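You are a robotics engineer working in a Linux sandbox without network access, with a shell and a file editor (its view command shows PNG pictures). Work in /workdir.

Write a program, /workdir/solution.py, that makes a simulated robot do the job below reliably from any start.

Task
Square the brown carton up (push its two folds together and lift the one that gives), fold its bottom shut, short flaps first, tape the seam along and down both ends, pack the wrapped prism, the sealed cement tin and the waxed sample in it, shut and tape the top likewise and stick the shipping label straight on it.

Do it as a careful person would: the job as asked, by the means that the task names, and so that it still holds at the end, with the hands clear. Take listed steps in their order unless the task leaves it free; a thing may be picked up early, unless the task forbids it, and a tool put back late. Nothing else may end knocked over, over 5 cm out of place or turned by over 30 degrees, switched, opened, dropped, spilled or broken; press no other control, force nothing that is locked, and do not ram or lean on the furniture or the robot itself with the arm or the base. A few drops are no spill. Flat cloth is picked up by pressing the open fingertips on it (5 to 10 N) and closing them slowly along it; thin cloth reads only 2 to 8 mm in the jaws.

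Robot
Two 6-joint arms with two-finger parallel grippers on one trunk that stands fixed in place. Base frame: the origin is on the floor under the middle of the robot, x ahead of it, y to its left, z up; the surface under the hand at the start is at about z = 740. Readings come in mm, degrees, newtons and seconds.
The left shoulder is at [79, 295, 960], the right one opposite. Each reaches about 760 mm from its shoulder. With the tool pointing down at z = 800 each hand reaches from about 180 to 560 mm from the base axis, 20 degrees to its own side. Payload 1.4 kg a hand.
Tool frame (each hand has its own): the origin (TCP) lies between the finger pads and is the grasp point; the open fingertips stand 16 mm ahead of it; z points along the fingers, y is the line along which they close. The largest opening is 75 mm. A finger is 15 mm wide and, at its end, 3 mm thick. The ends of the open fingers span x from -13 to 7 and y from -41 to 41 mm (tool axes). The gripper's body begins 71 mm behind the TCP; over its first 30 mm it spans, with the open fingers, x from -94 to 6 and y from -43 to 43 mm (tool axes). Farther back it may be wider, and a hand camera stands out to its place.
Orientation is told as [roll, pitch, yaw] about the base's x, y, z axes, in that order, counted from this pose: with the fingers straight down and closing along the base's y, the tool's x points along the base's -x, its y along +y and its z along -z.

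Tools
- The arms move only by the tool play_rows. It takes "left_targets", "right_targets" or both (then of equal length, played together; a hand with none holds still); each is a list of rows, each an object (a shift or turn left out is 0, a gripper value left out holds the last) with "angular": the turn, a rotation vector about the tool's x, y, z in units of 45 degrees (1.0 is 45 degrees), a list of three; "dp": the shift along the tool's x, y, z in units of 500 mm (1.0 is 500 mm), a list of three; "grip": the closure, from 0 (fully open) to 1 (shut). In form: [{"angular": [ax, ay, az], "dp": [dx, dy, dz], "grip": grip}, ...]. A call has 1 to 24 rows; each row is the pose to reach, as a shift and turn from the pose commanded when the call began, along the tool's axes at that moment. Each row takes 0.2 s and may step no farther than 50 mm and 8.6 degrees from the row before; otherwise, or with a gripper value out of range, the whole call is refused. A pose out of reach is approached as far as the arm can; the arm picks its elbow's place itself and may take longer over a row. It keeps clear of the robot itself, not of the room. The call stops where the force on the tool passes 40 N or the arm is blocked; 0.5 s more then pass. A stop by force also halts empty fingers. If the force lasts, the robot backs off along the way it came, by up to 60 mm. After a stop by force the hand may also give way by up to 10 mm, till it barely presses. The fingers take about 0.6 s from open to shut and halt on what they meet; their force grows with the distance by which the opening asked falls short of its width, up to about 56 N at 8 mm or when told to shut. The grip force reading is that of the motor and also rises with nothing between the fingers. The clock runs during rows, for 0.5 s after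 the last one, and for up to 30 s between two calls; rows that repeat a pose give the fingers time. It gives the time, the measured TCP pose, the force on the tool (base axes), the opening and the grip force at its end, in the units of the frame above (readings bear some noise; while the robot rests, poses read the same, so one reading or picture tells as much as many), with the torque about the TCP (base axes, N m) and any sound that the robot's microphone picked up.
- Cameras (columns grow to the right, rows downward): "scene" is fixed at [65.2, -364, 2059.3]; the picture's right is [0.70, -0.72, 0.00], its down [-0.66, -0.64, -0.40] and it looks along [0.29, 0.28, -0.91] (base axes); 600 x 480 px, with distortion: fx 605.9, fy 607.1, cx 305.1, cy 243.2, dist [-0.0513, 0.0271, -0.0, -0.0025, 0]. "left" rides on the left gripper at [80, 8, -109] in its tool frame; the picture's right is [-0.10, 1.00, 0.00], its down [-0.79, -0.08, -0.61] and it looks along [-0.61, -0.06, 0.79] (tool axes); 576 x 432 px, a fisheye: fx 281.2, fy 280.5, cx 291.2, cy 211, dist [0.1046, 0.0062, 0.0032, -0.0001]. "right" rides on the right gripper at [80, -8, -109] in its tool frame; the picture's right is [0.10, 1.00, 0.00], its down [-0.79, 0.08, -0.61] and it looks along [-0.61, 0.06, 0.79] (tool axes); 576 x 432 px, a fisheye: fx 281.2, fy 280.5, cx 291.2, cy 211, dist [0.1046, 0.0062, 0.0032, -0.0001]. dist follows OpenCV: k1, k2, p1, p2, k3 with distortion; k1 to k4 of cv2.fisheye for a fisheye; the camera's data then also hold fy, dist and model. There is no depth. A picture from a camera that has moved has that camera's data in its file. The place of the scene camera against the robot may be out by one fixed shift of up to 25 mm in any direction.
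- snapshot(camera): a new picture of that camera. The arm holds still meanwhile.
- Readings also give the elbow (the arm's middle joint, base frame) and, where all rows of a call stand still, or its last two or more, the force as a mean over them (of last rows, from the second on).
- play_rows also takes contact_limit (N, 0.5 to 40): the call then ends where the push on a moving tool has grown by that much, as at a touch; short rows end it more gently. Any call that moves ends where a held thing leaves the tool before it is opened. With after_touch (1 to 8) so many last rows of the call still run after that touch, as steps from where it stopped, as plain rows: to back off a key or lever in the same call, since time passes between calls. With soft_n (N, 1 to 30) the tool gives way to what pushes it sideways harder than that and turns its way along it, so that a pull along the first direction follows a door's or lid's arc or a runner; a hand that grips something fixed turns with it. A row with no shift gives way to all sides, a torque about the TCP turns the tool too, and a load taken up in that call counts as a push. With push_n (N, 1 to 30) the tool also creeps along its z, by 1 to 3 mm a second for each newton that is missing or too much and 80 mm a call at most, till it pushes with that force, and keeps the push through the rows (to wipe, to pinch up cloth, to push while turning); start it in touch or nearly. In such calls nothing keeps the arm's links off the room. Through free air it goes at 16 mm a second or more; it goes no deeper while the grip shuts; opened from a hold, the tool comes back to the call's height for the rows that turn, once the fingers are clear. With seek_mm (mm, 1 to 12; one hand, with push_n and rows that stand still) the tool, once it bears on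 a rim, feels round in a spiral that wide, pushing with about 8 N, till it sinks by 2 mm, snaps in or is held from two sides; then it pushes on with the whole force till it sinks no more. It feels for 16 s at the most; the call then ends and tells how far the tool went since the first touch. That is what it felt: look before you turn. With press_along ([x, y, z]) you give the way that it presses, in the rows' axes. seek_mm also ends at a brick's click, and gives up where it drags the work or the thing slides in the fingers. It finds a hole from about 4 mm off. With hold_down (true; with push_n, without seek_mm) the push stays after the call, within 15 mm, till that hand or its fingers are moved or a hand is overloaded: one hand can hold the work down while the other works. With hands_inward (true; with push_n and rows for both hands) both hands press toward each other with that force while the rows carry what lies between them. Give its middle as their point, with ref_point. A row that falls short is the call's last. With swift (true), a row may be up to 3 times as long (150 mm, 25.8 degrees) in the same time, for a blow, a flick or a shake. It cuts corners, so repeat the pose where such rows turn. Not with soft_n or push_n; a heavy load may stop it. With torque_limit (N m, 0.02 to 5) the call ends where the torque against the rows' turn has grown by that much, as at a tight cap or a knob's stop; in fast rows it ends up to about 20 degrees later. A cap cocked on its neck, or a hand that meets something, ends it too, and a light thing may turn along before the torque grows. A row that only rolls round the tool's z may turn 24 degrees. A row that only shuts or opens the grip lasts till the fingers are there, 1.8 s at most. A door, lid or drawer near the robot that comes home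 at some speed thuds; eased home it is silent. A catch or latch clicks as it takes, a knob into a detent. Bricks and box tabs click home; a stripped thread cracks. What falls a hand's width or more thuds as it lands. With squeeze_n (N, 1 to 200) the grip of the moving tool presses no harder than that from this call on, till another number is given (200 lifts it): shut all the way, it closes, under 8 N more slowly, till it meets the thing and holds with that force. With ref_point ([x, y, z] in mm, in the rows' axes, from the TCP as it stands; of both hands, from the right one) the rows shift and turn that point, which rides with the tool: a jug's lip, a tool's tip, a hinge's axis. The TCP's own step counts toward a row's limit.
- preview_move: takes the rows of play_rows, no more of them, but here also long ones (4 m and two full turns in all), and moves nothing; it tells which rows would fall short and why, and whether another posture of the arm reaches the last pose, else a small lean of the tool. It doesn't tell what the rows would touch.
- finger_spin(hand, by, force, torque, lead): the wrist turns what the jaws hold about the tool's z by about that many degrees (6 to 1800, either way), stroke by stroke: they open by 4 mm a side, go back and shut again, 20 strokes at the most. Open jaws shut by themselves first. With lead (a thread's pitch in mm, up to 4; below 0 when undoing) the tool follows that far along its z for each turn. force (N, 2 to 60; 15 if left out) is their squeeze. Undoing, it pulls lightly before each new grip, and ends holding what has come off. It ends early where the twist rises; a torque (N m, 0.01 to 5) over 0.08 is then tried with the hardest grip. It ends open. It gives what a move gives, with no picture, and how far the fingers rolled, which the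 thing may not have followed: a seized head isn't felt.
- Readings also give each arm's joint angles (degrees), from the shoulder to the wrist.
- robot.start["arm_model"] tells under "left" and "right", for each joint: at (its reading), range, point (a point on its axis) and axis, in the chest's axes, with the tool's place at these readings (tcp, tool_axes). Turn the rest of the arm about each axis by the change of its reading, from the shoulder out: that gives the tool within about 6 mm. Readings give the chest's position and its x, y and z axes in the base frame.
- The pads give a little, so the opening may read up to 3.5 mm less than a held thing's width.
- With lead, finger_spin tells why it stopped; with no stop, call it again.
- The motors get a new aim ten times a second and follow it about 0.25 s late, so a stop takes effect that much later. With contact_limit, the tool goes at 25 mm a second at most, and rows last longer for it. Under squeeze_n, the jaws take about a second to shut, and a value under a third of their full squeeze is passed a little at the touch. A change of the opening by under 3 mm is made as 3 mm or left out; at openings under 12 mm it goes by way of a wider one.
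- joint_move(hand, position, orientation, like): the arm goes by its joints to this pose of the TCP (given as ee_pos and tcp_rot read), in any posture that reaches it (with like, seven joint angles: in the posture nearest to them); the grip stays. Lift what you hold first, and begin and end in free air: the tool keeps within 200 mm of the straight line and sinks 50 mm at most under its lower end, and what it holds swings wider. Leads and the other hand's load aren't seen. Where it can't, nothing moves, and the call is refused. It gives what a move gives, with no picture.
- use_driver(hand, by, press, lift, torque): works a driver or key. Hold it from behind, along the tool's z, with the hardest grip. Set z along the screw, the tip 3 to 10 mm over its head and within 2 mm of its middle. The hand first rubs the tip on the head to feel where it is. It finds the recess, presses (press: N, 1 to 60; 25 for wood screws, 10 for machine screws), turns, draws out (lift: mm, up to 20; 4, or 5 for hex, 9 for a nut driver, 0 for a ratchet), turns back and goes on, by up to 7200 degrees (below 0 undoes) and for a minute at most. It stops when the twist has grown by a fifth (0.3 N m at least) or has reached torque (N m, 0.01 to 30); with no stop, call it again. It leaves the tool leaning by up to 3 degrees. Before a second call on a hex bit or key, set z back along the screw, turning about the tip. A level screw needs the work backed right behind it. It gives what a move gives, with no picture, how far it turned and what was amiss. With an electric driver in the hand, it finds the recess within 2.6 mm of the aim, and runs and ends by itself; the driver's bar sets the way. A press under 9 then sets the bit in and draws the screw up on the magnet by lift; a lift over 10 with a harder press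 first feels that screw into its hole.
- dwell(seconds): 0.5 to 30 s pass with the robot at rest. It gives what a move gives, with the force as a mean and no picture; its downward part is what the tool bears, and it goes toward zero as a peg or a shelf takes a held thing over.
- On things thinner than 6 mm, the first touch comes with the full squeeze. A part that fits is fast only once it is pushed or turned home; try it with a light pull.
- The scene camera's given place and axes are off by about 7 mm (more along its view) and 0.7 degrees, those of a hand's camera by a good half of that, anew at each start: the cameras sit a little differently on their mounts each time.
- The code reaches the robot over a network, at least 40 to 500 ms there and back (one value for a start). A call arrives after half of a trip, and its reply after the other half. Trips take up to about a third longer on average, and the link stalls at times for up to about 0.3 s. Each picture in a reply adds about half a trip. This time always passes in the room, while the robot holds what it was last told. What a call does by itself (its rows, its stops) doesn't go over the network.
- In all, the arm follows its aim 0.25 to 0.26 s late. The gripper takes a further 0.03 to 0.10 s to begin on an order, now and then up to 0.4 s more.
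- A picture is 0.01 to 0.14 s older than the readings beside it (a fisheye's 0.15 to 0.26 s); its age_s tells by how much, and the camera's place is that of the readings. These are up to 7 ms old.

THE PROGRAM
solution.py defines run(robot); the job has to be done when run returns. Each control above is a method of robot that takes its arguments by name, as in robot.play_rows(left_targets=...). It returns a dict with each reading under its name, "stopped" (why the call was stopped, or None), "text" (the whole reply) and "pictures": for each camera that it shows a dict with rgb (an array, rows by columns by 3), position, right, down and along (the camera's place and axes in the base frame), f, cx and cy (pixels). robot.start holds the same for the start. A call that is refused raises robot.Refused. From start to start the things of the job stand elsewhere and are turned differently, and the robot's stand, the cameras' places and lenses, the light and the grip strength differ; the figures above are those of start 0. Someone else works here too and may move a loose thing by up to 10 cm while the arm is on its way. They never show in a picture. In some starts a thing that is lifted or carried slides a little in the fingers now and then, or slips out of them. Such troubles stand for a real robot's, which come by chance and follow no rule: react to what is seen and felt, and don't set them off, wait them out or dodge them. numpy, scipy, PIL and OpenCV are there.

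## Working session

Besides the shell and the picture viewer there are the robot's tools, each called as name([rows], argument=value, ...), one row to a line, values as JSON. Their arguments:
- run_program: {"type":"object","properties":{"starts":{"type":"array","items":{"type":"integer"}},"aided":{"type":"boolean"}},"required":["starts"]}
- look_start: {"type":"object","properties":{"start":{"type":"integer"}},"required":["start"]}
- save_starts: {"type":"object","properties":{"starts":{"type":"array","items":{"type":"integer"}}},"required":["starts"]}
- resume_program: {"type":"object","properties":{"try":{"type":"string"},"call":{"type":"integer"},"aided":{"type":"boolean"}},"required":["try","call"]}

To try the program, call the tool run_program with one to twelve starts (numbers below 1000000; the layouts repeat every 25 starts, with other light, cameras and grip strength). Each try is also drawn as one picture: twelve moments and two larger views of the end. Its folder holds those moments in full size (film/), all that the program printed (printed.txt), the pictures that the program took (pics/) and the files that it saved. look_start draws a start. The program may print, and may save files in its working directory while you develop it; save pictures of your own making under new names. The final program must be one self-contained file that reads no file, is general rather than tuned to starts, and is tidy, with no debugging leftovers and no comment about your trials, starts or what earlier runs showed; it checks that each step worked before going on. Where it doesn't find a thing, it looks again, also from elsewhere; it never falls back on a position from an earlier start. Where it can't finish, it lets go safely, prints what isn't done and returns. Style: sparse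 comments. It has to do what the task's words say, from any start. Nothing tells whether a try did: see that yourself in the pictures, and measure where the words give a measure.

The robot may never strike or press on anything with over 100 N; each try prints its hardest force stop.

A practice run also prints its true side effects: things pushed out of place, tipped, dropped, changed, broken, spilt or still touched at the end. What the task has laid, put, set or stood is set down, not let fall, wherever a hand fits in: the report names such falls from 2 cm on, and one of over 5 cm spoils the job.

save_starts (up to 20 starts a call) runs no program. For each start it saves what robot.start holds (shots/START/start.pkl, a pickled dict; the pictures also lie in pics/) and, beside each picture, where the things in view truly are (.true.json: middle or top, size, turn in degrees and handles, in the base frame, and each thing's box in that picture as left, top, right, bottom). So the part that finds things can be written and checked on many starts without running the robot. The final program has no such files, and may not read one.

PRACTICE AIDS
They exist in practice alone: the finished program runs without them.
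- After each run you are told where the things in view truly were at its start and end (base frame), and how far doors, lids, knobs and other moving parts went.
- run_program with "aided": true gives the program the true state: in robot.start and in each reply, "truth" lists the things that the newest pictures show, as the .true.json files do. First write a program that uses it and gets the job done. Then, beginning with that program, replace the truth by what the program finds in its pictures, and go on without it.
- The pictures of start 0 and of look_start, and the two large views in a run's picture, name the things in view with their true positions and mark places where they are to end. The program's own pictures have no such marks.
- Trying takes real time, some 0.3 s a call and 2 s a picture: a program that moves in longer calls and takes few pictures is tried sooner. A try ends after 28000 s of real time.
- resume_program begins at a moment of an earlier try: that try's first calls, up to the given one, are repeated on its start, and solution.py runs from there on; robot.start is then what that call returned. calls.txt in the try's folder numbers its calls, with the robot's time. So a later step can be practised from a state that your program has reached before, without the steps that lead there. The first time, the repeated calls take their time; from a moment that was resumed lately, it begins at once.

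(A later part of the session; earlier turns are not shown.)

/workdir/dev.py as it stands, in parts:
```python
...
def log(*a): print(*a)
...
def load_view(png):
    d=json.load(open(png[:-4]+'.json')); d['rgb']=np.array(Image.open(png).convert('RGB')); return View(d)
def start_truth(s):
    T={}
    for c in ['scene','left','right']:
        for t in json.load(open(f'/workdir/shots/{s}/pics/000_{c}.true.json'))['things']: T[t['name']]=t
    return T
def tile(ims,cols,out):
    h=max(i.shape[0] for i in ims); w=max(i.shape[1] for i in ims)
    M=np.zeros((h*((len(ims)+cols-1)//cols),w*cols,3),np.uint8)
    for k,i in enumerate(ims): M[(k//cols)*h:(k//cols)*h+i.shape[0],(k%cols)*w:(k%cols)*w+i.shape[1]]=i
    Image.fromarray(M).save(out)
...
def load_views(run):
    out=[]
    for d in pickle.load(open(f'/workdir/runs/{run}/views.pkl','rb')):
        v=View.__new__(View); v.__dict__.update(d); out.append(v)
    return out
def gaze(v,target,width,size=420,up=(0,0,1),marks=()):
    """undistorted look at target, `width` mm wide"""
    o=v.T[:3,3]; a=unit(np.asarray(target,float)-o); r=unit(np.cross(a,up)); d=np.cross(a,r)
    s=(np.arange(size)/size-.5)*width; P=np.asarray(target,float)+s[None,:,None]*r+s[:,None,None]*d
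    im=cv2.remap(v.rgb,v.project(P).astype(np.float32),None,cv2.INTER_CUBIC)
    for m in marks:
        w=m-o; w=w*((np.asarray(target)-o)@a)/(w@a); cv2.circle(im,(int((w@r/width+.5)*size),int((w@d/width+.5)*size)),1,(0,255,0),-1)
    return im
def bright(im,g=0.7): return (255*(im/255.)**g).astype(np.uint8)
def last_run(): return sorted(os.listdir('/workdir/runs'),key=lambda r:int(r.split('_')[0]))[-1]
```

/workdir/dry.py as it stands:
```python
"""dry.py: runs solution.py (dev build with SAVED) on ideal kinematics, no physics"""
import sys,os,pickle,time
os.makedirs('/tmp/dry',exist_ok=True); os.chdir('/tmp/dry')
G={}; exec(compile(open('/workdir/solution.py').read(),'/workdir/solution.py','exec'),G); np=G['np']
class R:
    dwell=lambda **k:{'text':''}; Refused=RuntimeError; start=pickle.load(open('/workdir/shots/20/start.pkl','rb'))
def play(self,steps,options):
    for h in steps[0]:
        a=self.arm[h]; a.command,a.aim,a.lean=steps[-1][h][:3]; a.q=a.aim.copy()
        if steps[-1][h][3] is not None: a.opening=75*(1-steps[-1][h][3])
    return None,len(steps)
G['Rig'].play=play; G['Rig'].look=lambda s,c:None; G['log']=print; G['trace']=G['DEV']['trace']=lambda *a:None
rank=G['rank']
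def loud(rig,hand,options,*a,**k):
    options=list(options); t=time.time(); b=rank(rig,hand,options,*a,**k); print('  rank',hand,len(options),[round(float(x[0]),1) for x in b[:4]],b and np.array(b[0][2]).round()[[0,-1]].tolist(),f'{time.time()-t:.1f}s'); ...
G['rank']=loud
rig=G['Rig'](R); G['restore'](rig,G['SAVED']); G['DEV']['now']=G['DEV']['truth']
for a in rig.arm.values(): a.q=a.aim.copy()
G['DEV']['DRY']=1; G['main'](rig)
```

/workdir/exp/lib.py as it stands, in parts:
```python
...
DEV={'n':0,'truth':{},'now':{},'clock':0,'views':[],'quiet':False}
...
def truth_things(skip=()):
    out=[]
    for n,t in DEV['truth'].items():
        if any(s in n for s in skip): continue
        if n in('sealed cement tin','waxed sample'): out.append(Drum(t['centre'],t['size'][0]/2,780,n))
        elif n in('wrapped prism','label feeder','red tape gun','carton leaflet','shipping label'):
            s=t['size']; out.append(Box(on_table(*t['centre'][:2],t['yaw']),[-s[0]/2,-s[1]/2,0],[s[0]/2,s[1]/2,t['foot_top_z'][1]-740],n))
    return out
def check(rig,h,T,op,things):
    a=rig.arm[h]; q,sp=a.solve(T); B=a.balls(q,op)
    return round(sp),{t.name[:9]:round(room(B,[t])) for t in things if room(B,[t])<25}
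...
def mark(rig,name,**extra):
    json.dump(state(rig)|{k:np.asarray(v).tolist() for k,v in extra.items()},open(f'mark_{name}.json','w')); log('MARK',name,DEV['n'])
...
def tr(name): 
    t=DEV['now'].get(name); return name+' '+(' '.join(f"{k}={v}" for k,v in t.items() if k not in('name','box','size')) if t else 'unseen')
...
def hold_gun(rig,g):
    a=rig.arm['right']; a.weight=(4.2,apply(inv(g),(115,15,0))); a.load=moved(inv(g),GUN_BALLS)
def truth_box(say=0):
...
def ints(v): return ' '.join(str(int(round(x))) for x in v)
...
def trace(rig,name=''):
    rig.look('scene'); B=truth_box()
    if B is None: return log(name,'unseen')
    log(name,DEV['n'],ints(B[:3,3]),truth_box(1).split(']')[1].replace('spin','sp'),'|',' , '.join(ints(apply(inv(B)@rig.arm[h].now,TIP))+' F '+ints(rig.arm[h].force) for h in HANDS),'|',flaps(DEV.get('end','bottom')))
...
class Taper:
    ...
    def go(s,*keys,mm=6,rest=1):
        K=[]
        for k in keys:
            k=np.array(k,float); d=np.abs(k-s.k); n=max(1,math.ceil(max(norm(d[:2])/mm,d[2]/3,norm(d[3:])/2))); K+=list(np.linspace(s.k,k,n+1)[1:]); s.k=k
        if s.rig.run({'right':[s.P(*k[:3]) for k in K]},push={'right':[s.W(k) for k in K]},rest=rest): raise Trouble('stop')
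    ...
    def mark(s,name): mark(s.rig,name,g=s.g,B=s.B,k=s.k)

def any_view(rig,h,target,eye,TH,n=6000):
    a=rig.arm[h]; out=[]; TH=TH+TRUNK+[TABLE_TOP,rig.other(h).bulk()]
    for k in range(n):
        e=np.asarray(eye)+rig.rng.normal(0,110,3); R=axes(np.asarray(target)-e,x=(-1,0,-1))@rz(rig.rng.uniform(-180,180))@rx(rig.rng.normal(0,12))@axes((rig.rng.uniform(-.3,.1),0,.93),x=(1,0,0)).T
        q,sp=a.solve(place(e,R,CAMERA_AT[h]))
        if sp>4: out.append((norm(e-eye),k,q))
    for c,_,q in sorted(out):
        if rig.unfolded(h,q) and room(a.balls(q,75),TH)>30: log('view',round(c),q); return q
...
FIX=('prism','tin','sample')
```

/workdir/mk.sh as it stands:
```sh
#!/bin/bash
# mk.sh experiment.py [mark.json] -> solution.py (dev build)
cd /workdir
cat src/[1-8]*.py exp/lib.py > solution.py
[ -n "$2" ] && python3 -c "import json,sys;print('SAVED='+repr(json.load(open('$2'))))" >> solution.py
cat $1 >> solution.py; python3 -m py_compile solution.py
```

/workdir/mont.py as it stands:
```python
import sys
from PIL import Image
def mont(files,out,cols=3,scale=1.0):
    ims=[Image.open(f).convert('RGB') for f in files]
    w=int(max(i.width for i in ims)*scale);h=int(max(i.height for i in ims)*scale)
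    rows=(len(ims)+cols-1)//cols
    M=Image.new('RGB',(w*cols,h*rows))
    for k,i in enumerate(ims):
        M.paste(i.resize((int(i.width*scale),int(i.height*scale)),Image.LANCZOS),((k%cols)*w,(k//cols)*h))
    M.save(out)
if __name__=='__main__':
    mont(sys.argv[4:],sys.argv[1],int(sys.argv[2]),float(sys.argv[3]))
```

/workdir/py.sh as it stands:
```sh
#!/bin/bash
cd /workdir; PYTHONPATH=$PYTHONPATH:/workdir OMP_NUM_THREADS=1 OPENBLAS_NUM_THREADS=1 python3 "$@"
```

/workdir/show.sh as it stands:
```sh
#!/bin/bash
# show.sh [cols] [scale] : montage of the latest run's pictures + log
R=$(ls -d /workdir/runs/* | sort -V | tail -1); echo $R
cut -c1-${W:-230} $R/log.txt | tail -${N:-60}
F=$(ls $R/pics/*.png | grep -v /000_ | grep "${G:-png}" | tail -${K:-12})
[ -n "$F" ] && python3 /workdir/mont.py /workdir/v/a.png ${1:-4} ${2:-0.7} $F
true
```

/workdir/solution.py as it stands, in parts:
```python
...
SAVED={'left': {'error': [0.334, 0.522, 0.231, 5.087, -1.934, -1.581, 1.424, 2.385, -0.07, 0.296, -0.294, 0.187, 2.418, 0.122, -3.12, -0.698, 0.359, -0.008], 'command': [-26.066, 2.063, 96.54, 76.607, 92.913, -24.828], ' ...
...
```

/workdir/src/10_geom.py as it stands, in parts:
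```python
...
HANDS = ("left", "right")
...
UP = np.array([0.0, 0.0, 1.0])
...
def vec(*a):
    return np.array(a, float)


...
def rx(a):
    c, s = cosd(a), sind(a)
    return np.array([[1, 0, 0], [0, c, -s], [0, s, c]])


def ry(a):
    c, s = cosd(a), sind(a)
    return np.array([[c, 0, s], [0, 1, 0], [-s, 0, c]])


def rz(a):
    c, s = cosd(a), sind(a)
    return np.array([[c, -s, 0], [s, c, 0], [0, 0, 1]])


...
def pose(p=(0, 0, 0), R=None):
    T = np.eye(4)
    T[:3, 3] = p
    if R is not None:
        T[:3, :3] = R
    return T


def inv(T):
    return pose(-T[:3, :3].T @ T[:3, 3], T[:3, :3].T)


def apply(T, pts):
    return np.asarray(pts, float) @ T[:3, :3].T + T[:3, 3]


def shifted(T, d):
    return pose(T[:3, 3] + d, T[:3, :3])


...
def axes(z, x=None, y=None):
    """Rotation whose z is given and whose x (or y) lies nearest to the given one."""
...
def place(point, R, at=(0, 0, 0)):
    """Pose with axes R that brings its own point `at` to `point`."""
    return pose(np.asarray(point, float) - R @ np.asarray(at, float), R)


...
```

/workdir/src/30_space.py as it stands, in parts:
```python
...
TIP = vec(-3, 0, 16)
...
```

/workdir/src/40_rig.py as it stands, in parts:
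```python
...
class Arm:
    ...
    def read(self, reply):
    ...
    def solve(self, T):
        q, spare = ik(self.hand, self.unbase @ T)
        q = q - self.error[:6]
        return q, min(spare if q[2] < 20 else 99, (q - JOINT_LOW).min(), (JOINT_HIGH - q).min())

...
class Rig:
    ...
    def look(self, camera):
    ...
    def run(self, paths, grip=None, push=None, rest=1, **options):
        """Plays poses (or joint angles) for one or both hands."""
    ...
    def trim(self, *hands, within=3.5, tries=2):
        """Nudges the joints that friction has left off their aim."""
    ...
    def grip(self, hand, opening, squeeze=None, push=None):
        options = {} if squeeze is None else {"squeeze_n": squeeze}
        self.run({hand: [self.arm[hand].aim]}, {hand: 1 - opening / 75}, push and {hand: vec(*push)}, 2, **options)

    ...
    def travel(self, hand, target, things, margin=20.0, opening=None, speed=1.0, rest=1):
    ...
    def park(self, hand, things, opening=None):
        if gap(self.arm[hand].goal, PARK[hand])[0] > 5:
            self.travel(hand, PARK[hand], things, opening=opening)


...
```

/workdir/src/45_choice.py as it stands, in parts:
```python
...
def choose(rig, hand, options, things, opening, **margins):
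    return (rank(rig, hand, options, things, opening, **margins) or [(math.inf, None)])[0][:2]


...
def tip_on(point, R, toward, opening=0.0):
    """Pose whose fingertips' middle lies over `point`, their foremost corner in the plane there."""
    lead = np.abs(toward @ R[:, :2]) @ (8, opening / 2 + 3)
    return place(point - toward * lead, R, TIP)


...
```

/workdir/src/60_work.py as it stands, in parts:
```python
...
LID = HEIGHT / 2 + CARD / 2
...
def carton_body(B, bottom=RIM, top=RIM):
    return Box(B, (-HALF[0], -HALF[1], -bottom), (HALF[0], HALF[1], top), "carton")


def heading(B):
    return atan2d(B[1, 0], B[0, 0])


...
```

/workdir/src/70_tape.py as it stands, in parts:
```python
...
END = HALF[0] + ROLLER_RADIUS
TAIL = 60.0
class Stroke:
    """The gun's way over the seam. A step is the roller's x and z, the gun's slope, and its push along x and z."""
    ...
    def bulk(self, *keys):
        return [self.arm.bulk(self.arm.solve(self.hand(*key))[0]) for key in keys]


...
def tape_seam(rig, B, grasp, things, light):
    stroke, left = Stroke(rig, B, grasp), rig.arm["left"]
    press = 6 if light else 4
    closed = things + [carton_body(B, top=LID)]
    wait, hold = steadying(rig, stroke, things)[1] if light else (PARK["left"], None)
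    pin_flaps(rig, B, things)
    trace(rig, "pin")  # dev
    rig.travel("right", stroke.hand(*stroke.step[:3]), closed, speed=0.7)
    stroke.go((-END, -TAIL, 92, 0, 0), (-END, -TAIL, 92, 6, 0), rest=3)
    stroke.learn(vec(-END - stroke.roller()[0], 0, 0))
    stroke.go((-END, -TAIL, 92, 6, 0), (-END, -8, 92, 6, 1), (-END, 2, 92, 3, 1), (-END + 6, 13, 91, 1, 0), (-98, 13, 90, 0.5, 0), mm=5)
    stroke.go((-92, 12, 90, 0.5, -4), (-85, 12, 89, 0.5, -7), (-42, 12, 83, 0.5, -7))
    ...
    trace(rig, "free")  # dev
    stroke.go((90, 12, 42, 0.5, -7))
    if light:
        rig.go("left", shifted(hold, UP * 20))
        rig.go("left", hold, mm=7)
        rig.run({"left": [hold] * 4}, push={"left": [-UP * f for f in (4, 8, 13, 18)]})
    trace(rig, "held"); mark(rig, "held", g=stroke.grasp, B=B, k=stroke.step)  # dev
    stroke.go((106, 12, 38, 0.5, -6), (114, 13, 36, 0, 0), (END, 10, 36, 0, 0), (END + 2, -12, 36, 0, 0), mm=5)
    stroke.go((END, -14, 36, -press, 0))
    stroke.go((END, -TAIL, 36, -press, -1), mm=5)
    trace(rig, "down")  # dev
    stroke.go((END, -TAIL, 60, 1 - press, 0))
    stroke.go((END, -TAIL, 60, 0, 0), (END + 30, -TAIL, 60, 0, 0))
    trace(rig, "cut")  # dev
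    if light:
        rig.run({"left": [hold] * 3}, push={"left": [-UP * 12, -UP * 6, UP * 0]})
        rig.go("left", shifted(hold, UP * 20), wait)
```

View /workdir/v/a.png

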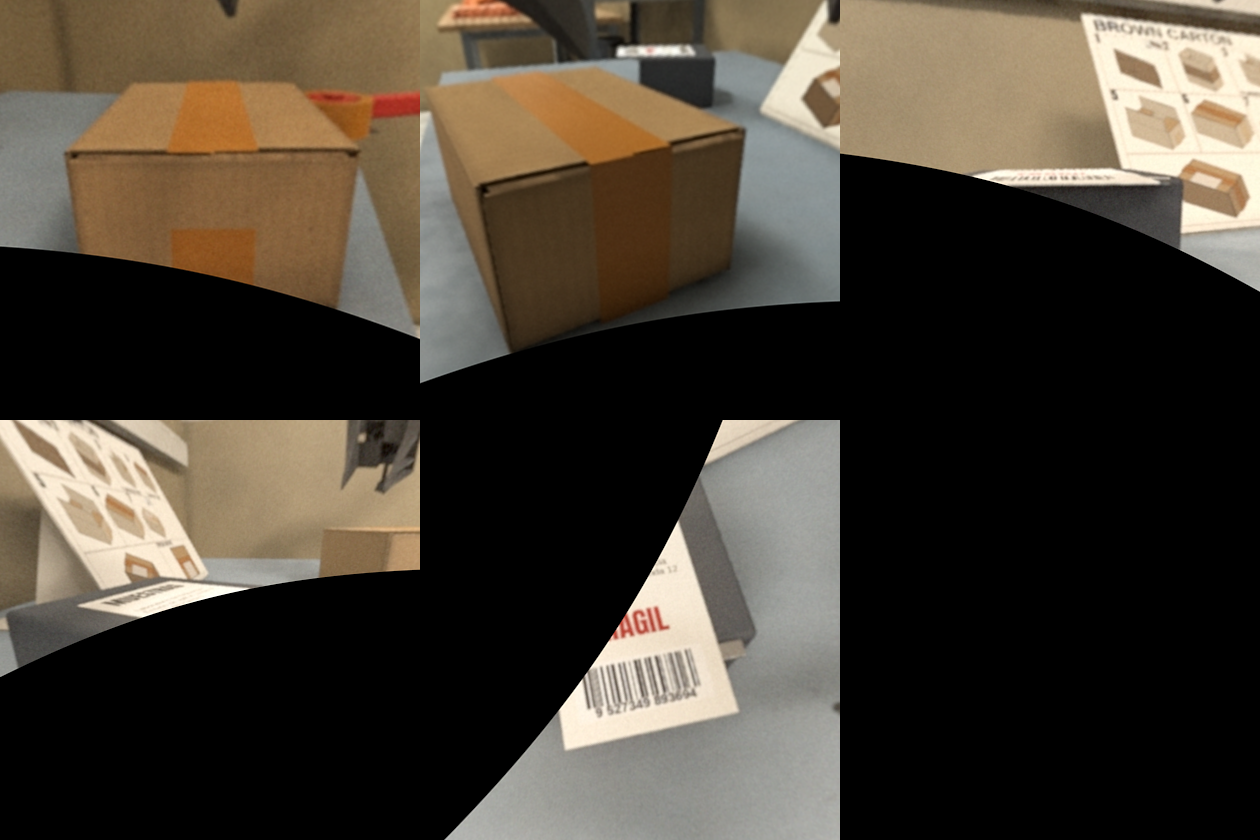

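```bash
cd /workdir && sed -i 's/@rx(rig.rng.normal(0,12))@axes((rig.rng.uniform(-.3,.1),0,.93)/@rx(rig.rng.normal(0,8))@axes((rig.rng.uniform(-.45,-.3),0,.93)/' exp/lib.py
cat > exp/e40.py <<'EOF'
def main(rig):
    DEV['quiet']=True; DEV['end']='top'; g,B,k=[np.array(SAVED[k]) for k in 'gBk']; hold_gun(rig,g); TH=truth_things(('gun',)+FIX)+[carton_body(B,LID,LID)]
    s=Stroke(rig,B,g); s.step=k; h='left'
    t=apply(B,(-113,0,20)); q=any_view(rig,h,t,t-B[:3,0]*50+B[:3,1]*190+UP*40,TH+s.bulk((END,10,36),(END,-60,36),(END,-60,60)),5000); rig.travel(h,q,TH)
    s.go((106, 12, 38, 0.5, -6), (114, 13, 36, 0, 0), (END, 10, 36, 0, 0), (END + 2, -12, 36, 0, 0), mm=5); rig.look(h)
    s.go((END, -14, 36, -4, 0)); rig.look(h); trace(rig)
    s.go((END, -20, 36, -6, 0)); rig.look(h); trace(rig)
    s.go((END-5, -40, 36, -6, -1),mm=5); rig.look(h); trace(rig)
    s.go((END-12, -60, 36, -6, -1),mm=5); rig.look(h); trace(rig)
    s.go((END-12, -60, 60, -4, 0)); rig.look(h); trace(rig)
    s.go((END-12, -60, 60, 0, 0),(END+20,-60,60,0,0)); rig.look(h); trace(rig); mark(rig,'taped',g=g,B=B)
EOF
./mk.sh exp/e40.py runs/098_start20/mark_held.json
cat > /tmp/g.py <<'EOF'
from dev import *
V=[v for v in load_views(last_run()) if v.camera!='scene']; B=pose((503,-181,792),rz(-66.3))
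tile([bright(gaze(v,apply(B,(-125,0,30)),170,340)) for v in V],4,'v/a.png')
EOF
```

```text
(no output)
```

resume_program(try="098_start20", call=359, aided=true)

```text
start 20: the program ran to its end; ended at 824 s after 21 calls; force stops 0; side effects: ship gun is still touched; picture: runs/100_start20/film.png
truly, at the start (base frame, mm): brown carton middle [463.0, -23.0, 742.0], turned -74.0 degrees; wrapped prism middle [385.0, 274.0, 760.0], turned -79.0 degrees; brown carton inside top [420.0, -35.0, 818.0], turned -74.0 degrees; sealed cement tin middle [476.0, 202.0, 760.0], turned -155.0 degrees; waxed sample middle [526.0, 292.0, 760.0], turned -165.0 degrees; shipping label middle [624.0, 200.0, 815.0], turned -95.0 degrees; brown carton left bottom flap middle [371.0, -13.0, 748.0], turned to 0.0 degrees (shut 90.0, open 0.0); brown carton front bottom flap middle [377.0, -48.0, 742.0], turned to 0.0 degrees (shut 90.0, open 0.0); brown carton left wall middle [453.0, 11.0, 748.0], turned to 2.0 degrees (shut 90.0, open 0.0); brown carton back bottom flap middle [419.0, -191.0, 751.0], turned to 0.0 degrees (shut 90.0, open 0.0); brown carton back wall middle [505.0, -167.0, 751.0], turned to 178.0 degrees (shut 90.0, open 0.0); brown carton left top flap middle [534.0, 35.0, 748.0], turned to 0.0 degrees (shut 90.0, open 0.0); brown carton front top flap middle [548.0, 2.0, 742.0], turned to 0.0 degrees (shut 90.0, open 0.0); label feeder middle [650.0, 198.0, 777.0], turned -95.0 degrees; brown carton back top flap middle [590.0, -142.0, 751.0], turned to 0.0 degrees (shut 90.0, open 0.0)
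truly, at the end (base frame, mm): brown carton middle [584.0, -180.0, 792.0], turned -63.0 degrees; shipping label middle [624.0, 200.0, 815.0], turned -95.0 degrees; red tape gun middle [438.0, -21.0, 930.0], turned -65.0 degrees; brown carton left top flap middle [484.0, -150.0, 839.0], turned to 90.0 degrees (shut 90.0, open 0.0); brown carton left wall middle [466.0, -116.0, 792.0], turned to 89.0 degrees (shut 90.0, open 0.0); label feeder middle [650.0, 198.0, 777.0], turned -95.0 degrees; brown carton front top flap middle [550.0, -197.0, 843.0], turned to 90.3 degrees (shut 90.0, open 0.0); brown carton back top flap middle [482.0, -234.0, 843.0], turned to 90.3 degrees (shut 90.0, open 0.0); brown carton back wall middle [448.0, -251.0, 792.0], turned to 91.0 degrees (shut 90.0, open 0.0); brown carton front bottom flap middle [550.0, -197.0, 742.0], turned to 90.0 degrees (shut 90.0, open 0.0); brown carton right top flap middle [549.0, -282.0, 839.0], turned to 90.0 degrees (shut 90.0, open 0.0); brown carton right wall middle [567.0, -316.0, 792.0], turned to 89.0 degrees (shut 90.0, open 0.0); carton leaflet middle [912.0, -75.0, 873.0], turned -75.0 degrees
truly, parts that move: brown carton left bottom flap turns from 90 (shut) to 0 (open) degrees: 0 at the start, 0 to 89.7 on the way, 89.7 at the end; brown carton front bottom flap turns from 90 (shut) to 0 (open) degrees: 0 at the start, 0 to 90 on the way, 90 at the end; brown carton left wall turns from 90 (shut) to 0 (open) degrees: 2 at the start, 2 to 89 on the way, 89 at the end; brown carton back bottom flap turns from 90 (shut) to 0 (open) degrees: 0 at the start, 0 to 90 on the way, 90 at the end; brown carton back wall turns from 90 (shut) to 0 (open) degrees: 178 at the start, 91 to 178 on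 the way, 91 at the end; brown carton left top flap turns from 90 (shut) to 0 (open) degrees: 0 at the start, 0 to 109.4 on the way, 90 at the end; brown carton front top flap turns from 90 (shut) to 0 (open) degrees: 0 at the start, -1.4 to 90.3 on the way, 90.3 at the end; brown carton back top flap turns from 90 (shut) to 0 (open) degrees: 0 at the start, 0 to 90.3 on the way, 90.3 at the end
```

```bash
cd /workdir && G=xx W=110 ./show.sh; ./py.sh /tmp/g.py
```

```text
/workdir/runs/100_start20
view 164 [  12.2   53.3   61.1   66.    31.9 -107.9]
heard: rip    gun 361 128 -12 36 0 0 at 126 -2 -9 F 0 0 -3
heard: rip    gun 363 126 -14 36 -4 0 at 119 3 -11 F 5 0 -3
 365 503 -181 792  yaw -66.6 sp -0.0 tip -0.0 th 89.0 | -224 110 74 F -3 0 0 , -247 23 173 F -2 4 -3 | 90 90 9
   gun 366 126 -20 36 -6 0 at 105 12 -18 F 3 0 -3
 368 510 -202 792  yaw -64.4 sp 0.0 tip -0.0 th 89.0 | -242 121 74 F -4 0 0 , -260 31 157 F -1 3 -3 | 90 90 90
heard: rip    gun 369 120 -40 36 -6 -1 at 98 15 -35 F 5 0 -3
 371 510 -202 792  yaw -64.5 sp 0.0 tip -0.0 th 89.0 | -242 121 74 F -4 0 0 , -255 28 139 F -2 4 -3 | 90 90 90
heard: rip    gun 372 114 -60 36 -6 -1 at 84 20 -55 F 4 1 -3
 374 516 -216 792  yaw -63.2 sp -0.0 tip -0.0 th 89.0 | -254 127 74 F -5 0 0 , -257 33 115 F -2 3 -3 | 90 90 9
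heard: snap    gun 375 114 -60 60 -4 0 at 88 9 -55 F 5 -1 -4
 377 516 -216 792  yaw -63.3 sp -0.0 tip -0.0 th 89.0 | -254 127 74 F -4 0 0 , -199 33 164 F -1 5 -4 | 90 90 9
   gun 378 146 -60 60 0 0 at 140 0 -59 F -1 3 -4
 380 516 -216 792  yaw -63.3 sp -0.0 tip -0.0 th 89.0 | -254 127 74 F -4 0 0 , -240 38 165 F -2 -2 -4 | 90 90 
MARK taped 380
```

View /workdir/v/a.png

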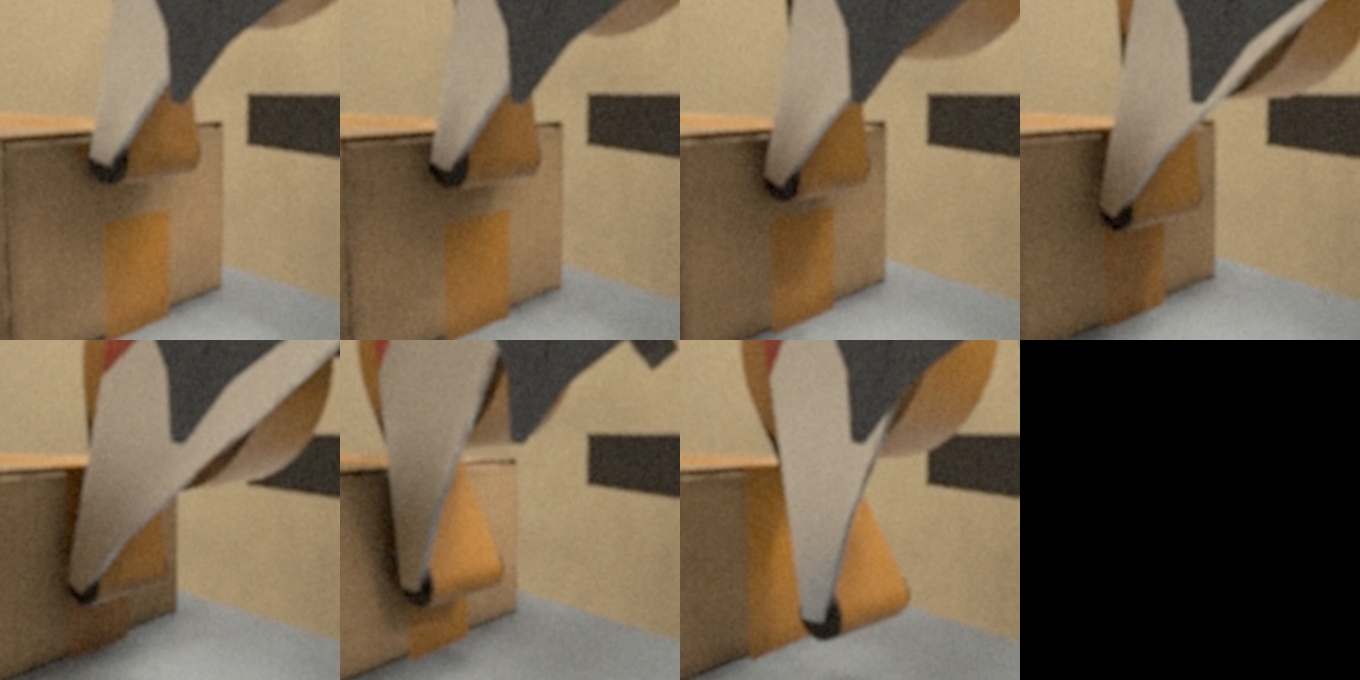

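```bash
cd /workdir && python3 - <<'EOF'
s=open('src/70_tape.py').read()
s=s.replace("    press = 6 if light else 4\n","")
a=s.index("    stroke.go((END, -14, 36, -press, 0))"); b=s.index('    trace(rig, "cut")')
s=s[:a]+'''    give = 3 if light else 12
    stroke.go((END, -14, 36, -5, 0))
    stroke.go((END - give / 2, 8 - TAIL, 36, -6, -1), (END - give, -TAIL, 36, -6, -1), mm=5)
    trace(rig, "down")  # dev
    stroke.go((END - give, -TAIL, 60, -4.5, 0))
    stroke.go((END - give, -TAIL, 60, 0, 0), (END + 25, -TAIL, 60, 0, 0))
'''+s[b:]
open('src/70_tape.py','w').write(s)
EOF
cat > exp/e41.py <<'EOF'
def main(rig):
    DEV['quiet']=True; DEV['end']='top'; rig.look('scene'); B=truth_box(); TH=truth_things(FIX)+[carton_body(B,LID,LID)]
    t=DEV['truth']['shipping label']; L=pose(t['centre'],rz(t['yaw'])); h='left'; a=rig.arm[h]
    def P(yaw,pitch,flip,back=0): return L@place((0,-56,0),rz(yaw)@rx(-pitch)@axes((0,1,0),y=(0,0,flip)),(-3,0,back))
    c,w=choose(rig,h,[(abs(y)/10+p/3,[P(y,p,f,40),P(y,p,f)],(y,p,f)) for y in(0,-20,20,-40,40) for p in(0,10,20) for f in(1,-1)],truth_things(FIX+('shipping',)),24); log(c,w)
    eye=L[:3,3]+vec(-110,-170,60); q=any_view(rig,'right',apply(L,(0,-60,10)),eye,TH+[a.bulk(a.solve(P(*w))[0])],4000); rig.travel('right',q,TH)
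    def see(n): rig.look('right'); log(n,DEV['n'],tr('shipping label')[14:],a.opening,ints(a.force),ints(apply(inv(L)@a.now,(0,0,0))))
    rig.travel(h,P(*w,40),TH,opening=24); rig.trim(h); rig.look(h); rig.go(h,P(*w),mm=8); see('at'); rig.grip(h,0); see('shut')
    for d in((0,-10,8),(0,-25,20),(0,-50,40),(0,-70,70)):
        rig.go(h,shifted(P(*w),L[:3,:3]@d),mm=5); see(d)
    rig.look(h); mark(rig,'label',B=B,g=inv(L)@P(*w))
EOF
./mk.sh exp/e41.py runs/099_start20/mark_down.json
cat > /tmp/g.py <<'EOF'
from dev import *
V=[v for v in load_views(last_run()) if v.camera!='scene']
tile([bright(gaze(v,vec(580,203,835),230,340)) if v.camera=='right' else cv2.resize(v.rgb,(340,255)) for v in V],4,'v/a.png')
EOF
```

```text
(no output)
```

resume_program(try="099_start20", call=375, aided=true)

```text
start 20: the program ran to its end; ended at 866 s after 20 calls; force stops 0; side effects: ship label is still touched; picture: runs/101_start20/film.png
truly, at the start (base frame, mm): brown carton middle [463.0, -23.0, 742.0], turned -74.0 degrees; wrapped prism middle [385.0, 274.0, 760.0], turned -79.0 degrees; brown carton inside top [420.0, -35.0, 818.0], turned -74.0 degrees; sealed cement tin middle [476.0, 202.0, 760.0], turned -155.0 degrees; waxed sample middle [526.0, 292.0, 760.0], turned -165.0 degrees; shipping label middle [624.0, 200.0, 815.0], turned -95.0 degrees; brown carton left bottom flap middle [371.0, -13.0, 748.0], turned to 0.0 degrees (shut 90.0, open 0.0); brown carton front bottom flap middle [377.0, -48.0, 742.0], turned to 0.0 degrees (shut 90.0, open 0.0); brown carton left wall middle [453.0, 11.0, 748.0], turned to 2.0 degrees (shut 90.0, open 0.0); brown carton back bottom flap middle [419.0, -191.0, 751.0], turned to 0.0 degrees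 (shut 90.0, open 0.0); brown carton back wall middle [505.0, -167.0, 751.0], turned to 178.0 degrees (shut 90.0, open 0.0); brown carton left top flap middle [534.0, 35.0, 748.0], turned to 0.0 degrees (shut 90.0, open 0.0); brown carton front top flap middle [548.0, 2.0, 742.0], turned to 0.0 degrees (shut 90.0, open 0.0); label feeder middle [650.0, 198.0, 777.0], turned -95.0 degrees; brown carton back top flap middle [590.0, -142.0, 751.0], turned to 0.0 degrees (shut 90.0, open 0.0)
truly, at the end (base frame, mm): brown carton middle [577.0, -159.0, 792.0], turned -66.0 degrees; shipping label middle [547.0, 206.0, 859.0], turned -95.0 degrees; label feeder middle [650.0, 198.0, 777.0], turned -95.0 degrees; brown carton left wall middle [462.0, -88.0, 792.0], turned to 89.0 degrees (shut 90.0, open 0.0); brown carton left top flap middle [478.0, -123.0, 839.0], turned to 90.0 degrees (shut 90.0, open 0.0); brown carton front top flap middle [542.0, -174.0, 843.0], turned to 90.3 degrees (shut 90.0, open 0.0); brown carton front bottom flap middle [542.0, -174.0, 742.0], turned to 90.0 degrees (shut 90.0, open 0.0); brown carton back top flap middle [472.0, -207.0, 843.0], turned to 90.3 degrees (shut 90.0, open 0.0); brown carton back wall middle [437.0, -223.0, 792.0], turned to 91.0 degrees (shut 90.0, open 0.0); brown carton right top flap middle [536.0, -259.0, 839.0], turned to 90.0 degrees (shut 90.0, open 0.0)
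truly, parts that move: brown carton left bottom flap turns from 90 (shut) to 0 (open) degrees: 0 at the start, 0 to 0 on the way, 0 at the end; brown carton front bottom flap turns from 90 (shut) to 0 (open) degrees: 0 at the start, 0 to 90 on the way, 90 at the end; brown carton left wall turns from 90 (shut) to 0 (open) degrees: 2 at the start, 2 to 89 on the way, 89 at the end; brown carton back bottom flap turns from 90 (shut) to 0 (open) degrees: 0 at the start, 0 to 0 on the way, 0 at the end; brown carton back wall turns from 90 (shut) to 0 (open) degrees: 178 at the start, 91 to 178 on the way, 91 at the end; brown carton left top flap turns from 90 (shut) to 0 (open) degrees: 0 at the start, 0 to 90 on the way, 90 at the end; brown carton front top flap turns from 90 (shut) to 0 (open) degrees: 0 at the start, 0 to 90.3 on the way, 90.3 at the end; brown carton back top flap turns from 90 (shut) to 0 (open) degrees: 0 at the start, 0 to 90.3 on the way, 90.3 at the end
```

```bash
cd /workdir && G=xx W=170 ./show.sh; ./py.sh /tmp/g.py
```

```text
/workdir/runs/101_start20
21.550624556268396 (-40, 10, -1)
view 11 [ 45.8  51.7  81.   -9.8  78.2 -58.1]
at 384  centre=[624.0, 200.0, 815.0] yaw=-95.0 tilt=0 foot_top_z=[814.0, 816.0] 24.3 -3 0 2 2 -58 1
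shut 386  centre=[627.0, 200.0, 821.0] yaw=-95.0 tilt=5 foot_top_z=[815.0, 827.0] 0.4 -2 1 3 1 -55 6
(0, -10, 8) 388  centre=[614.0, 198.0, 822.0] yaw=-95.0 tilt=6 foot_top_z=[815.0, 829.0] 0.4 3 0 -2 3 -67 10
(0, -25, 20) 390  centre=[598.0, 199.0, 826.0] yaw=-95.0 tilt=11 foot_top_z=[815.0, 836.0] 0.4 2 -1 -2 4 -84 17
(0, -50, 40) 392  centre=[571.0, 203.0, 836.0] yaw=-95.0 tilt=21 foot_top_z=[815.0, 857.0] 0.4 1 0 -2 3 -108 38
(0, -70, 70) 394  centre=[547.0, 206.0, 859.0] yaw=-95.0 tilt=30 foot_top_z=[832.0, 886.0] 0.4 2 -1 -4 3 -129 68
MARK label 395
```

View /workdir/v/a.png

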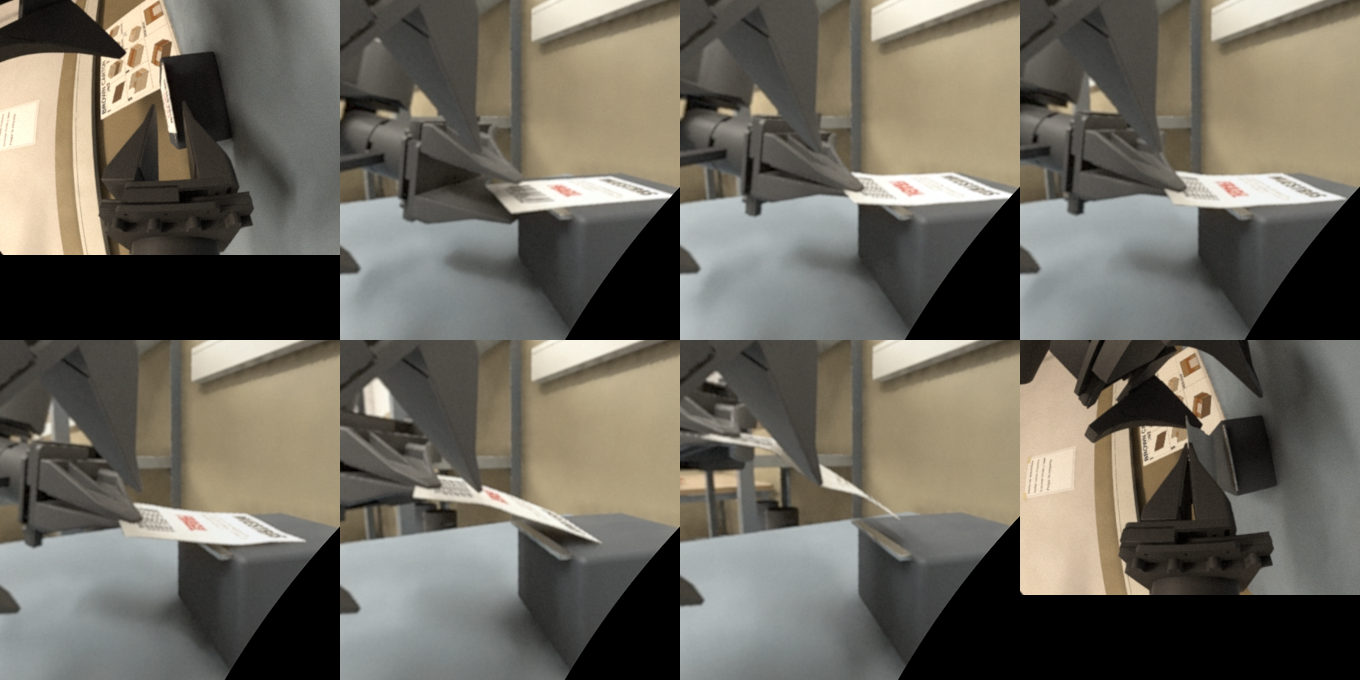

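```bash
cd /workdir && cat > exp/e42.py <<'EOF'
def main(rig):
    DEV['quiet']=True; DEV['end']='top'; rig.look('scene'); B=np.array(SAVED['B']); T0=truth_things(FIX+('shipping',)); body=[carton_body(B,LID,LID)]; TH=T0+body
    h='left'; a=rig.arm[h]; S=B@pose((0,-28,LID)); g=place((0,0,0),rz(-40)@axes((0,1,0),y=(0,0,-1)),(-3,0,0))
    def P(x,z,gam): return S@pose((x,0,z),rz(-90)@rx(-gam))@g
    for gam in(10,20,30):
        log(gam,[(check(rig,h,P(x,z,gam),0,body),ints(a.solve(P(x,z,gam))[0])) for x,z in((-40,70),(-52,25))])
    a.load=np.array([(0,0,50,70.)]); rig.park('right',TH)
    def see(n):
        rig.look('scene'); t=DEV['now'].get('shipping label'); log(n,DEV['n'],t and (ints(apply(inv(S),t['centre'])),t['yaw']-heading(B),t['tilt'],t['foot_top_z']),a.opening,ints(a.force),ints(apply(inv(S)@a.now,(-3,0,0)))); rig.look('right')
    r='right'
    def Q(R,x,y,z): return tip_on(apply(S,(x,y,z)),R,-UP)
    R=choose(rig,r,[(t/5,[Q(R,45,0,40),(Q(R,50,25,0),body),(Q(R,-50,25,0),body)],R) for t in(10,20,30) for R in[B[:3,:3]@rx(t)@ry(12)@axes(-UP,x=(0,-1,0))]],T0,0)[1]
    rig.travel(h,P(-36,110,20),TH,speed=.6); a.load=None
    rig.travel(r,Q(R,75,-30,50),TH,opening=0); rig.trim(h); see('over')
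    for x,z in((-34,75),(-37,60),(-45,45),(-52,28)): rig.go(h,P(x,z,20),mm=4); see(z)
    rig.go(r,Q(R,42,0,20)); rig.go(r,Q(R,42,0,0),mm=5); rig.run({r:[Q(R,42,0,0)]*2},push={r:[-UP*4,-UP*7]}); see('press'); mark(rig,'pressed',B=B)
    rig.grip(h,10); see('open'); rig.go(h,P(-85,22,20),mm=5); see('out'); rig.go(h,P(-140,90,20)); see('off')
    rig.go(r,Q(R,-50,0,0),mm=8,push=-UP*4-B[:3,0]*2); see('wiped'); log(ints(apply(inv(S)@rig.arm[r].now,TIP)),rig.arm[r].force)
    rig.go(r,Q(R,-50,0,0),Q(R,-50,0,50),Q(R,50,-30,50)); see('end'); trace(rig)
EOF
./mk.sh exp/e42.py runs/101_start20/mark_label.json; ./py.sh dry.py | head -4 | cut -c1-250
cat > /tmp/g.py <<'EOF'
from dev import *
V=load_views(last_run()); B=pose((507,-191,792),rz(-66.3))
tile([bright(gaze(v,apply(B,(-5,-28,70)),230,300)) for v in [v for v in V if v.camera=='right']+V[-1:]],4,'v/a.png')
EOF
```

```text
10 [((19, {}), '35 69 56 -18 21 77'), ((19, {'carton': -16}), '34 72 61 -25 21 76')]
20 [((22, {}), '35 71 42 14 24 65'), ((22, {'carton': -11}), '34 72 51 5 24 64')]
30 [((-10, {}), '35 82 14 46 28 57'), ((13, {'carton': -6}), '35 79 28 35 28 56')]
  rank right 3 [4.0] [[2.0, 35.0, 78.0, 54.0, 72.0, -21.0], [15.0, 35.0, 86.0, 41.0, 76.0, -8.0]] 0.0s
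```

```bash
cd /workdir && sed -i 's/((-34,75),(-37,60),(-45,45),(-52,28))/((-32,78),(-34,66),(-40,54),(-47,42))/; s/P(-85,22,20)/P(-80,42,20)/' exp/e42.py && ./mk.sh exp/e42.py runs/101_start20/mark_label.json
```

```text
(no output)
```

resume_program(try="101_start20", call=395, aided=true)

```text
start 20: the program ran to its end; ended at 907 s after 40 calls; force stops 0; side effects: none; picture: runs/102_start20/film.png
truly, at the start (base frame, mm): brown carton middle [463.0, -23.0, 742.0], turned -74.0 degrees; wrapped prism middle [385.0, 274.0, 760.0], turned -79.0 degrees; brown carton inside top [420.0, -35.0, 818.0], turned -74.0 degrees; sealed cement tin middle [476.0, 202.0, 760.0], turned -155.0 degrees; waxed sample middle [526.0, 292.0, 760.0], turned -165.0 degrees; shipping label middle [624.0, 200.0, 815.0], turned -95.0 degrees; brown carton left bottom flap middle [371.0, -13.0, 748.0], turned to 0.0 degrees (shut 90.0, open 0.0); brown carton front bottom flap middle [377.0, -48.0, 742.0], turned to 0.0 degrees (shut 90.0, open 0.0); brown carton left wall middle [453.0, 11.0, 748.0], turned to 2.0 degrees (shut 90.0, open 0.0); brown carton back bottom flap middle [419.0, -191.0, 751.0], turned to 0.0 degrees (shut 90.0, open 0.0); brown carton back wall middle [505.0, -167.0, 751.0], turned to 178.0 degrees (shut 90.0, open 0.0); brown carton left top flap middle [534.0, 35.0, 748.0], turned to 0.0 degrees (shut 90.0, open 0.0); brown carton front top flap middle [548.0, 2.0, 742.0], turned to 0.0 degrees (shut 90.0, open 0.0); label feeder middle [650.0, 198.0, 777.0], turned -95.0 degrees; brown carton back top flap middle [590.0, -142.0, 751.0], turned to 0.0 degrees (shut 90.0, open 0.0)
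truly, at the end (base frame, mm): brown carton middle [577.0, -159.0, 792.0], turned -66.0 degrees; shipping label middle [467.0, -206.0, 845.0], turned -156.0 degrees; brown carton back top flap middle [472.0, -207.0, 843.0], turned to 90.3 degrees (shut 90.0, open 0.0); brown carton right top flap middle [536.0, -258.0, 839.0], turned to 90.0 degrees (shut 90.0, open 0.0); brown carton left top flap middle [478.0, -123.0, 839.0], turned to 90.0 degrees (shut 90.0, open 0.0); brown carton back wall middle [437.0, -222.0, 792.0], turned to 91.0 degrees (shut 90.0, open 0.0); brown carton front top flap middle [542.0, -174.0, 843.0], turned to 90.2 degrees (shut 90.0, open 0.0); brown carton left wall middle [462.0, -88.0, 792.0], turned to 89.0 degrees (shut 90.0, open 0.0); brown carton right wall middle [552.0, -293.0, 792.0], turned to 89.0 degrees (shut 90.0, open 0.0); brown carton front bottom flap middle [542.0, -174.0, 742.0], turned to 90.0 degrees (shut 90.0, open 0.0); red tape gun middle [451.0, -564.0, 769.0], turned 41.0 degrees; label feeder middle [650.0, 198.0, 777.0], turned -95.0 degrees
truly, parts that move: brown carton left bottom flap turns from 90 (shut) to 0 (open) degrees: 0 at the start, 0 to 0 on the way, 0 at the end; brown carton front bottom flap turns from 90 (shut) to 0 (open) degrees: 0 at the start, 0 to 90 on the way, 90 at the end; brown carton left wall turns from 90 (shut) to 0 (open) degrees: 2 at the start, 2 to 89 on the way, 89 at the end; brown carton back bottom flap turns from 90 (shut) to 0 (open) degrees: 0 at the start, 0 to 0 on the way, 0 at the end; brown carton back wall turns from 90 (shut) to 0 (open) degrees: 178 at the start, 91 to 178 on the way, 91 at the end; brown carton left top flap turns from 90 (shut) to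 0 (open) degrees: 0 at the start, 0 to 90 on the way, 90 at the end; brown carton front top flap turns from 90 (shut) to 0 (open) degrees: 0 at the start, 0 to 90.3 on the way, 90.2 at the end; brown carton back top flap turns from 90 (shut) to 0 (open) degrees: 0 at the start, 0 to 90.3 on the way, 90.3 at the end
```

```bash
cd /workdir && G=xx W=170 ./show.sh; ./py.sh /tmp/g.py
```

```text
/workdir/runs/102_start20
10 [((19, {}), '35 69 56 -18 21 77'), ((19, {'carton': -16}), '34 72 61 -25 21 76')]
20 [((22, {}), '35 71 42 14 24 65'), ((22, {'carton': -11}), '34 72 51 5 24 64')]
30 [((-10, {}), '35 82 14 46 28 57'), ((13, {'carton': -6}), '35 79 28 35 28 56')]
over 401 ('10 -24 81', -89.66650451298692, 35, [896.0, 956.0]) 0.4 -4 2 1 -34 -2 110
78 404 ('13 -22 46', -89.66650451298692, 35, [861.0, 921.0]) 0.4 0 0 1 -32 -3 75
66 407 ('10 -24 31', -89.66650451298692, 36, [845.0, 906.0]) 0.4 -2 2 1 -34 -4 60
54 410 ('9 -16 24', -89.66650451298692, 27, [844.0, 893.0]) 0.4 5 -3 0 -39 -2 48
42 413 ('5 -14 18', -89.66650451298692, 20, [844.0, 882.0]) 0.4 5 -4 -1 -47 -2 37
press 418 ('3 -15 18', -89.66650451298692, 34, [844.0, 882.0]) 0.4 5 -6 -2 -47 -2 36
MARK pressed 419
open 421 ('2 -15 16', -89.66650451298692, 25, [844.0, 879.0]) 10.3 3 -3 -1 -47 -1 36
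out 424 ('-2 -14 2', -89.66650451298692, 6, [844.0, 850.0]) 10.3 3 -2 -1 -80 0 37
off 427 ('-2 -14 1', -89.66650451298692, 4, [844.0, 848.0]) 10.3 3 -1 0 -140 2 91
wiped 430 ('-2 -15 0', -89.66650451298692, 0, [844.0, 846.0]) 10.3 4 -2 -1 -142 0 87
-38 -3 4 [ 3.9 -1.9  4.5]
end 433 ('-2 -15 0', -89.66650451298692, 0, [844.0, 846.0]) 10.3 3 -1 -1 -142 0 87
 435 507 -191 792  yaw -66.5 sp -0.0 tip 0.0 th 89.0 | -130 -39 135 F 3 -1 -1 , 51 -62 109 F -4 1 -1 | 90 90 90 90
```

View /workdir/v/a.png

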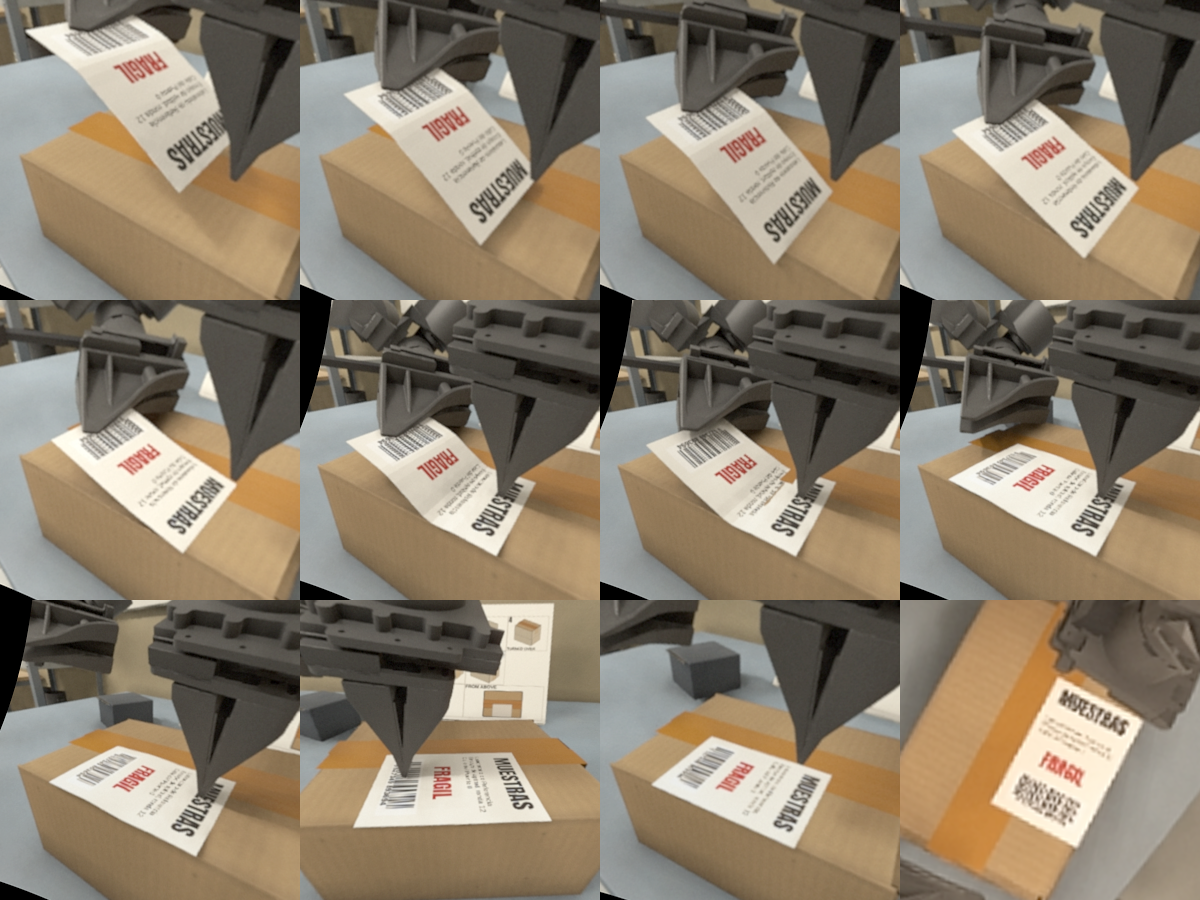

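```bash
cd /workdir
cat > /tmp/g.py <<'EOF'
from dev import *
ims=[]
for s in(5,8,12,20,22):
    T=start_truth(s); v=load_view(f'shots/{s}/pics/000_scene.png')
    for n,w in(('wrapped prism',220),('sealed cement tin',120),('waxed sample',120),('label feeder',240)):
        ims.append(gaze(v,T[n]['centre'],w,150,up=(1,0,0)) if n in T else np.zeros((150,150,3),np.uint8))
    for n,w in(('wrapped prism',220),('sealed cement tin',120),('waxed sample',120)):
        im=np.zeros((150,150,3),np.uint8)
        for c in HANDS:
            u=load_view(f'shots/{s}/pics/000_{c}.png')
            if n in [t['name'] for t in json.load(open(f'shots/{s}/pics/000_{c}.true.json'))['things']]: im=gaze(u,T[n]['centre'],w,150,up=(1,0,0))
        ims.append(im)
tile(ims,7,'v/a.png')
import glob
for r in sorted(glob.glob('runs/*/views.pkl')):
    V=pickle.load(open(r,'rb')); n=sum(v['camera']!='scene' for v in V)
    if n>=10: print(r[5:-10],len(V),n,end='; ')
EOF
./py.sh /tmp/g.py
```

```text
009_start20 25 23; 010_start20 23 16; 016_start20 17 16; 019_start3 16 15; 034_start3 15 15; 036_start28 21 17; 036_start53 21 17; 037_start19 18 17; 037_start20 22 18; 052_start20 13 12; 053_start20 20 17; 094_start20 19 18; 102_start20 24 11; 
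```

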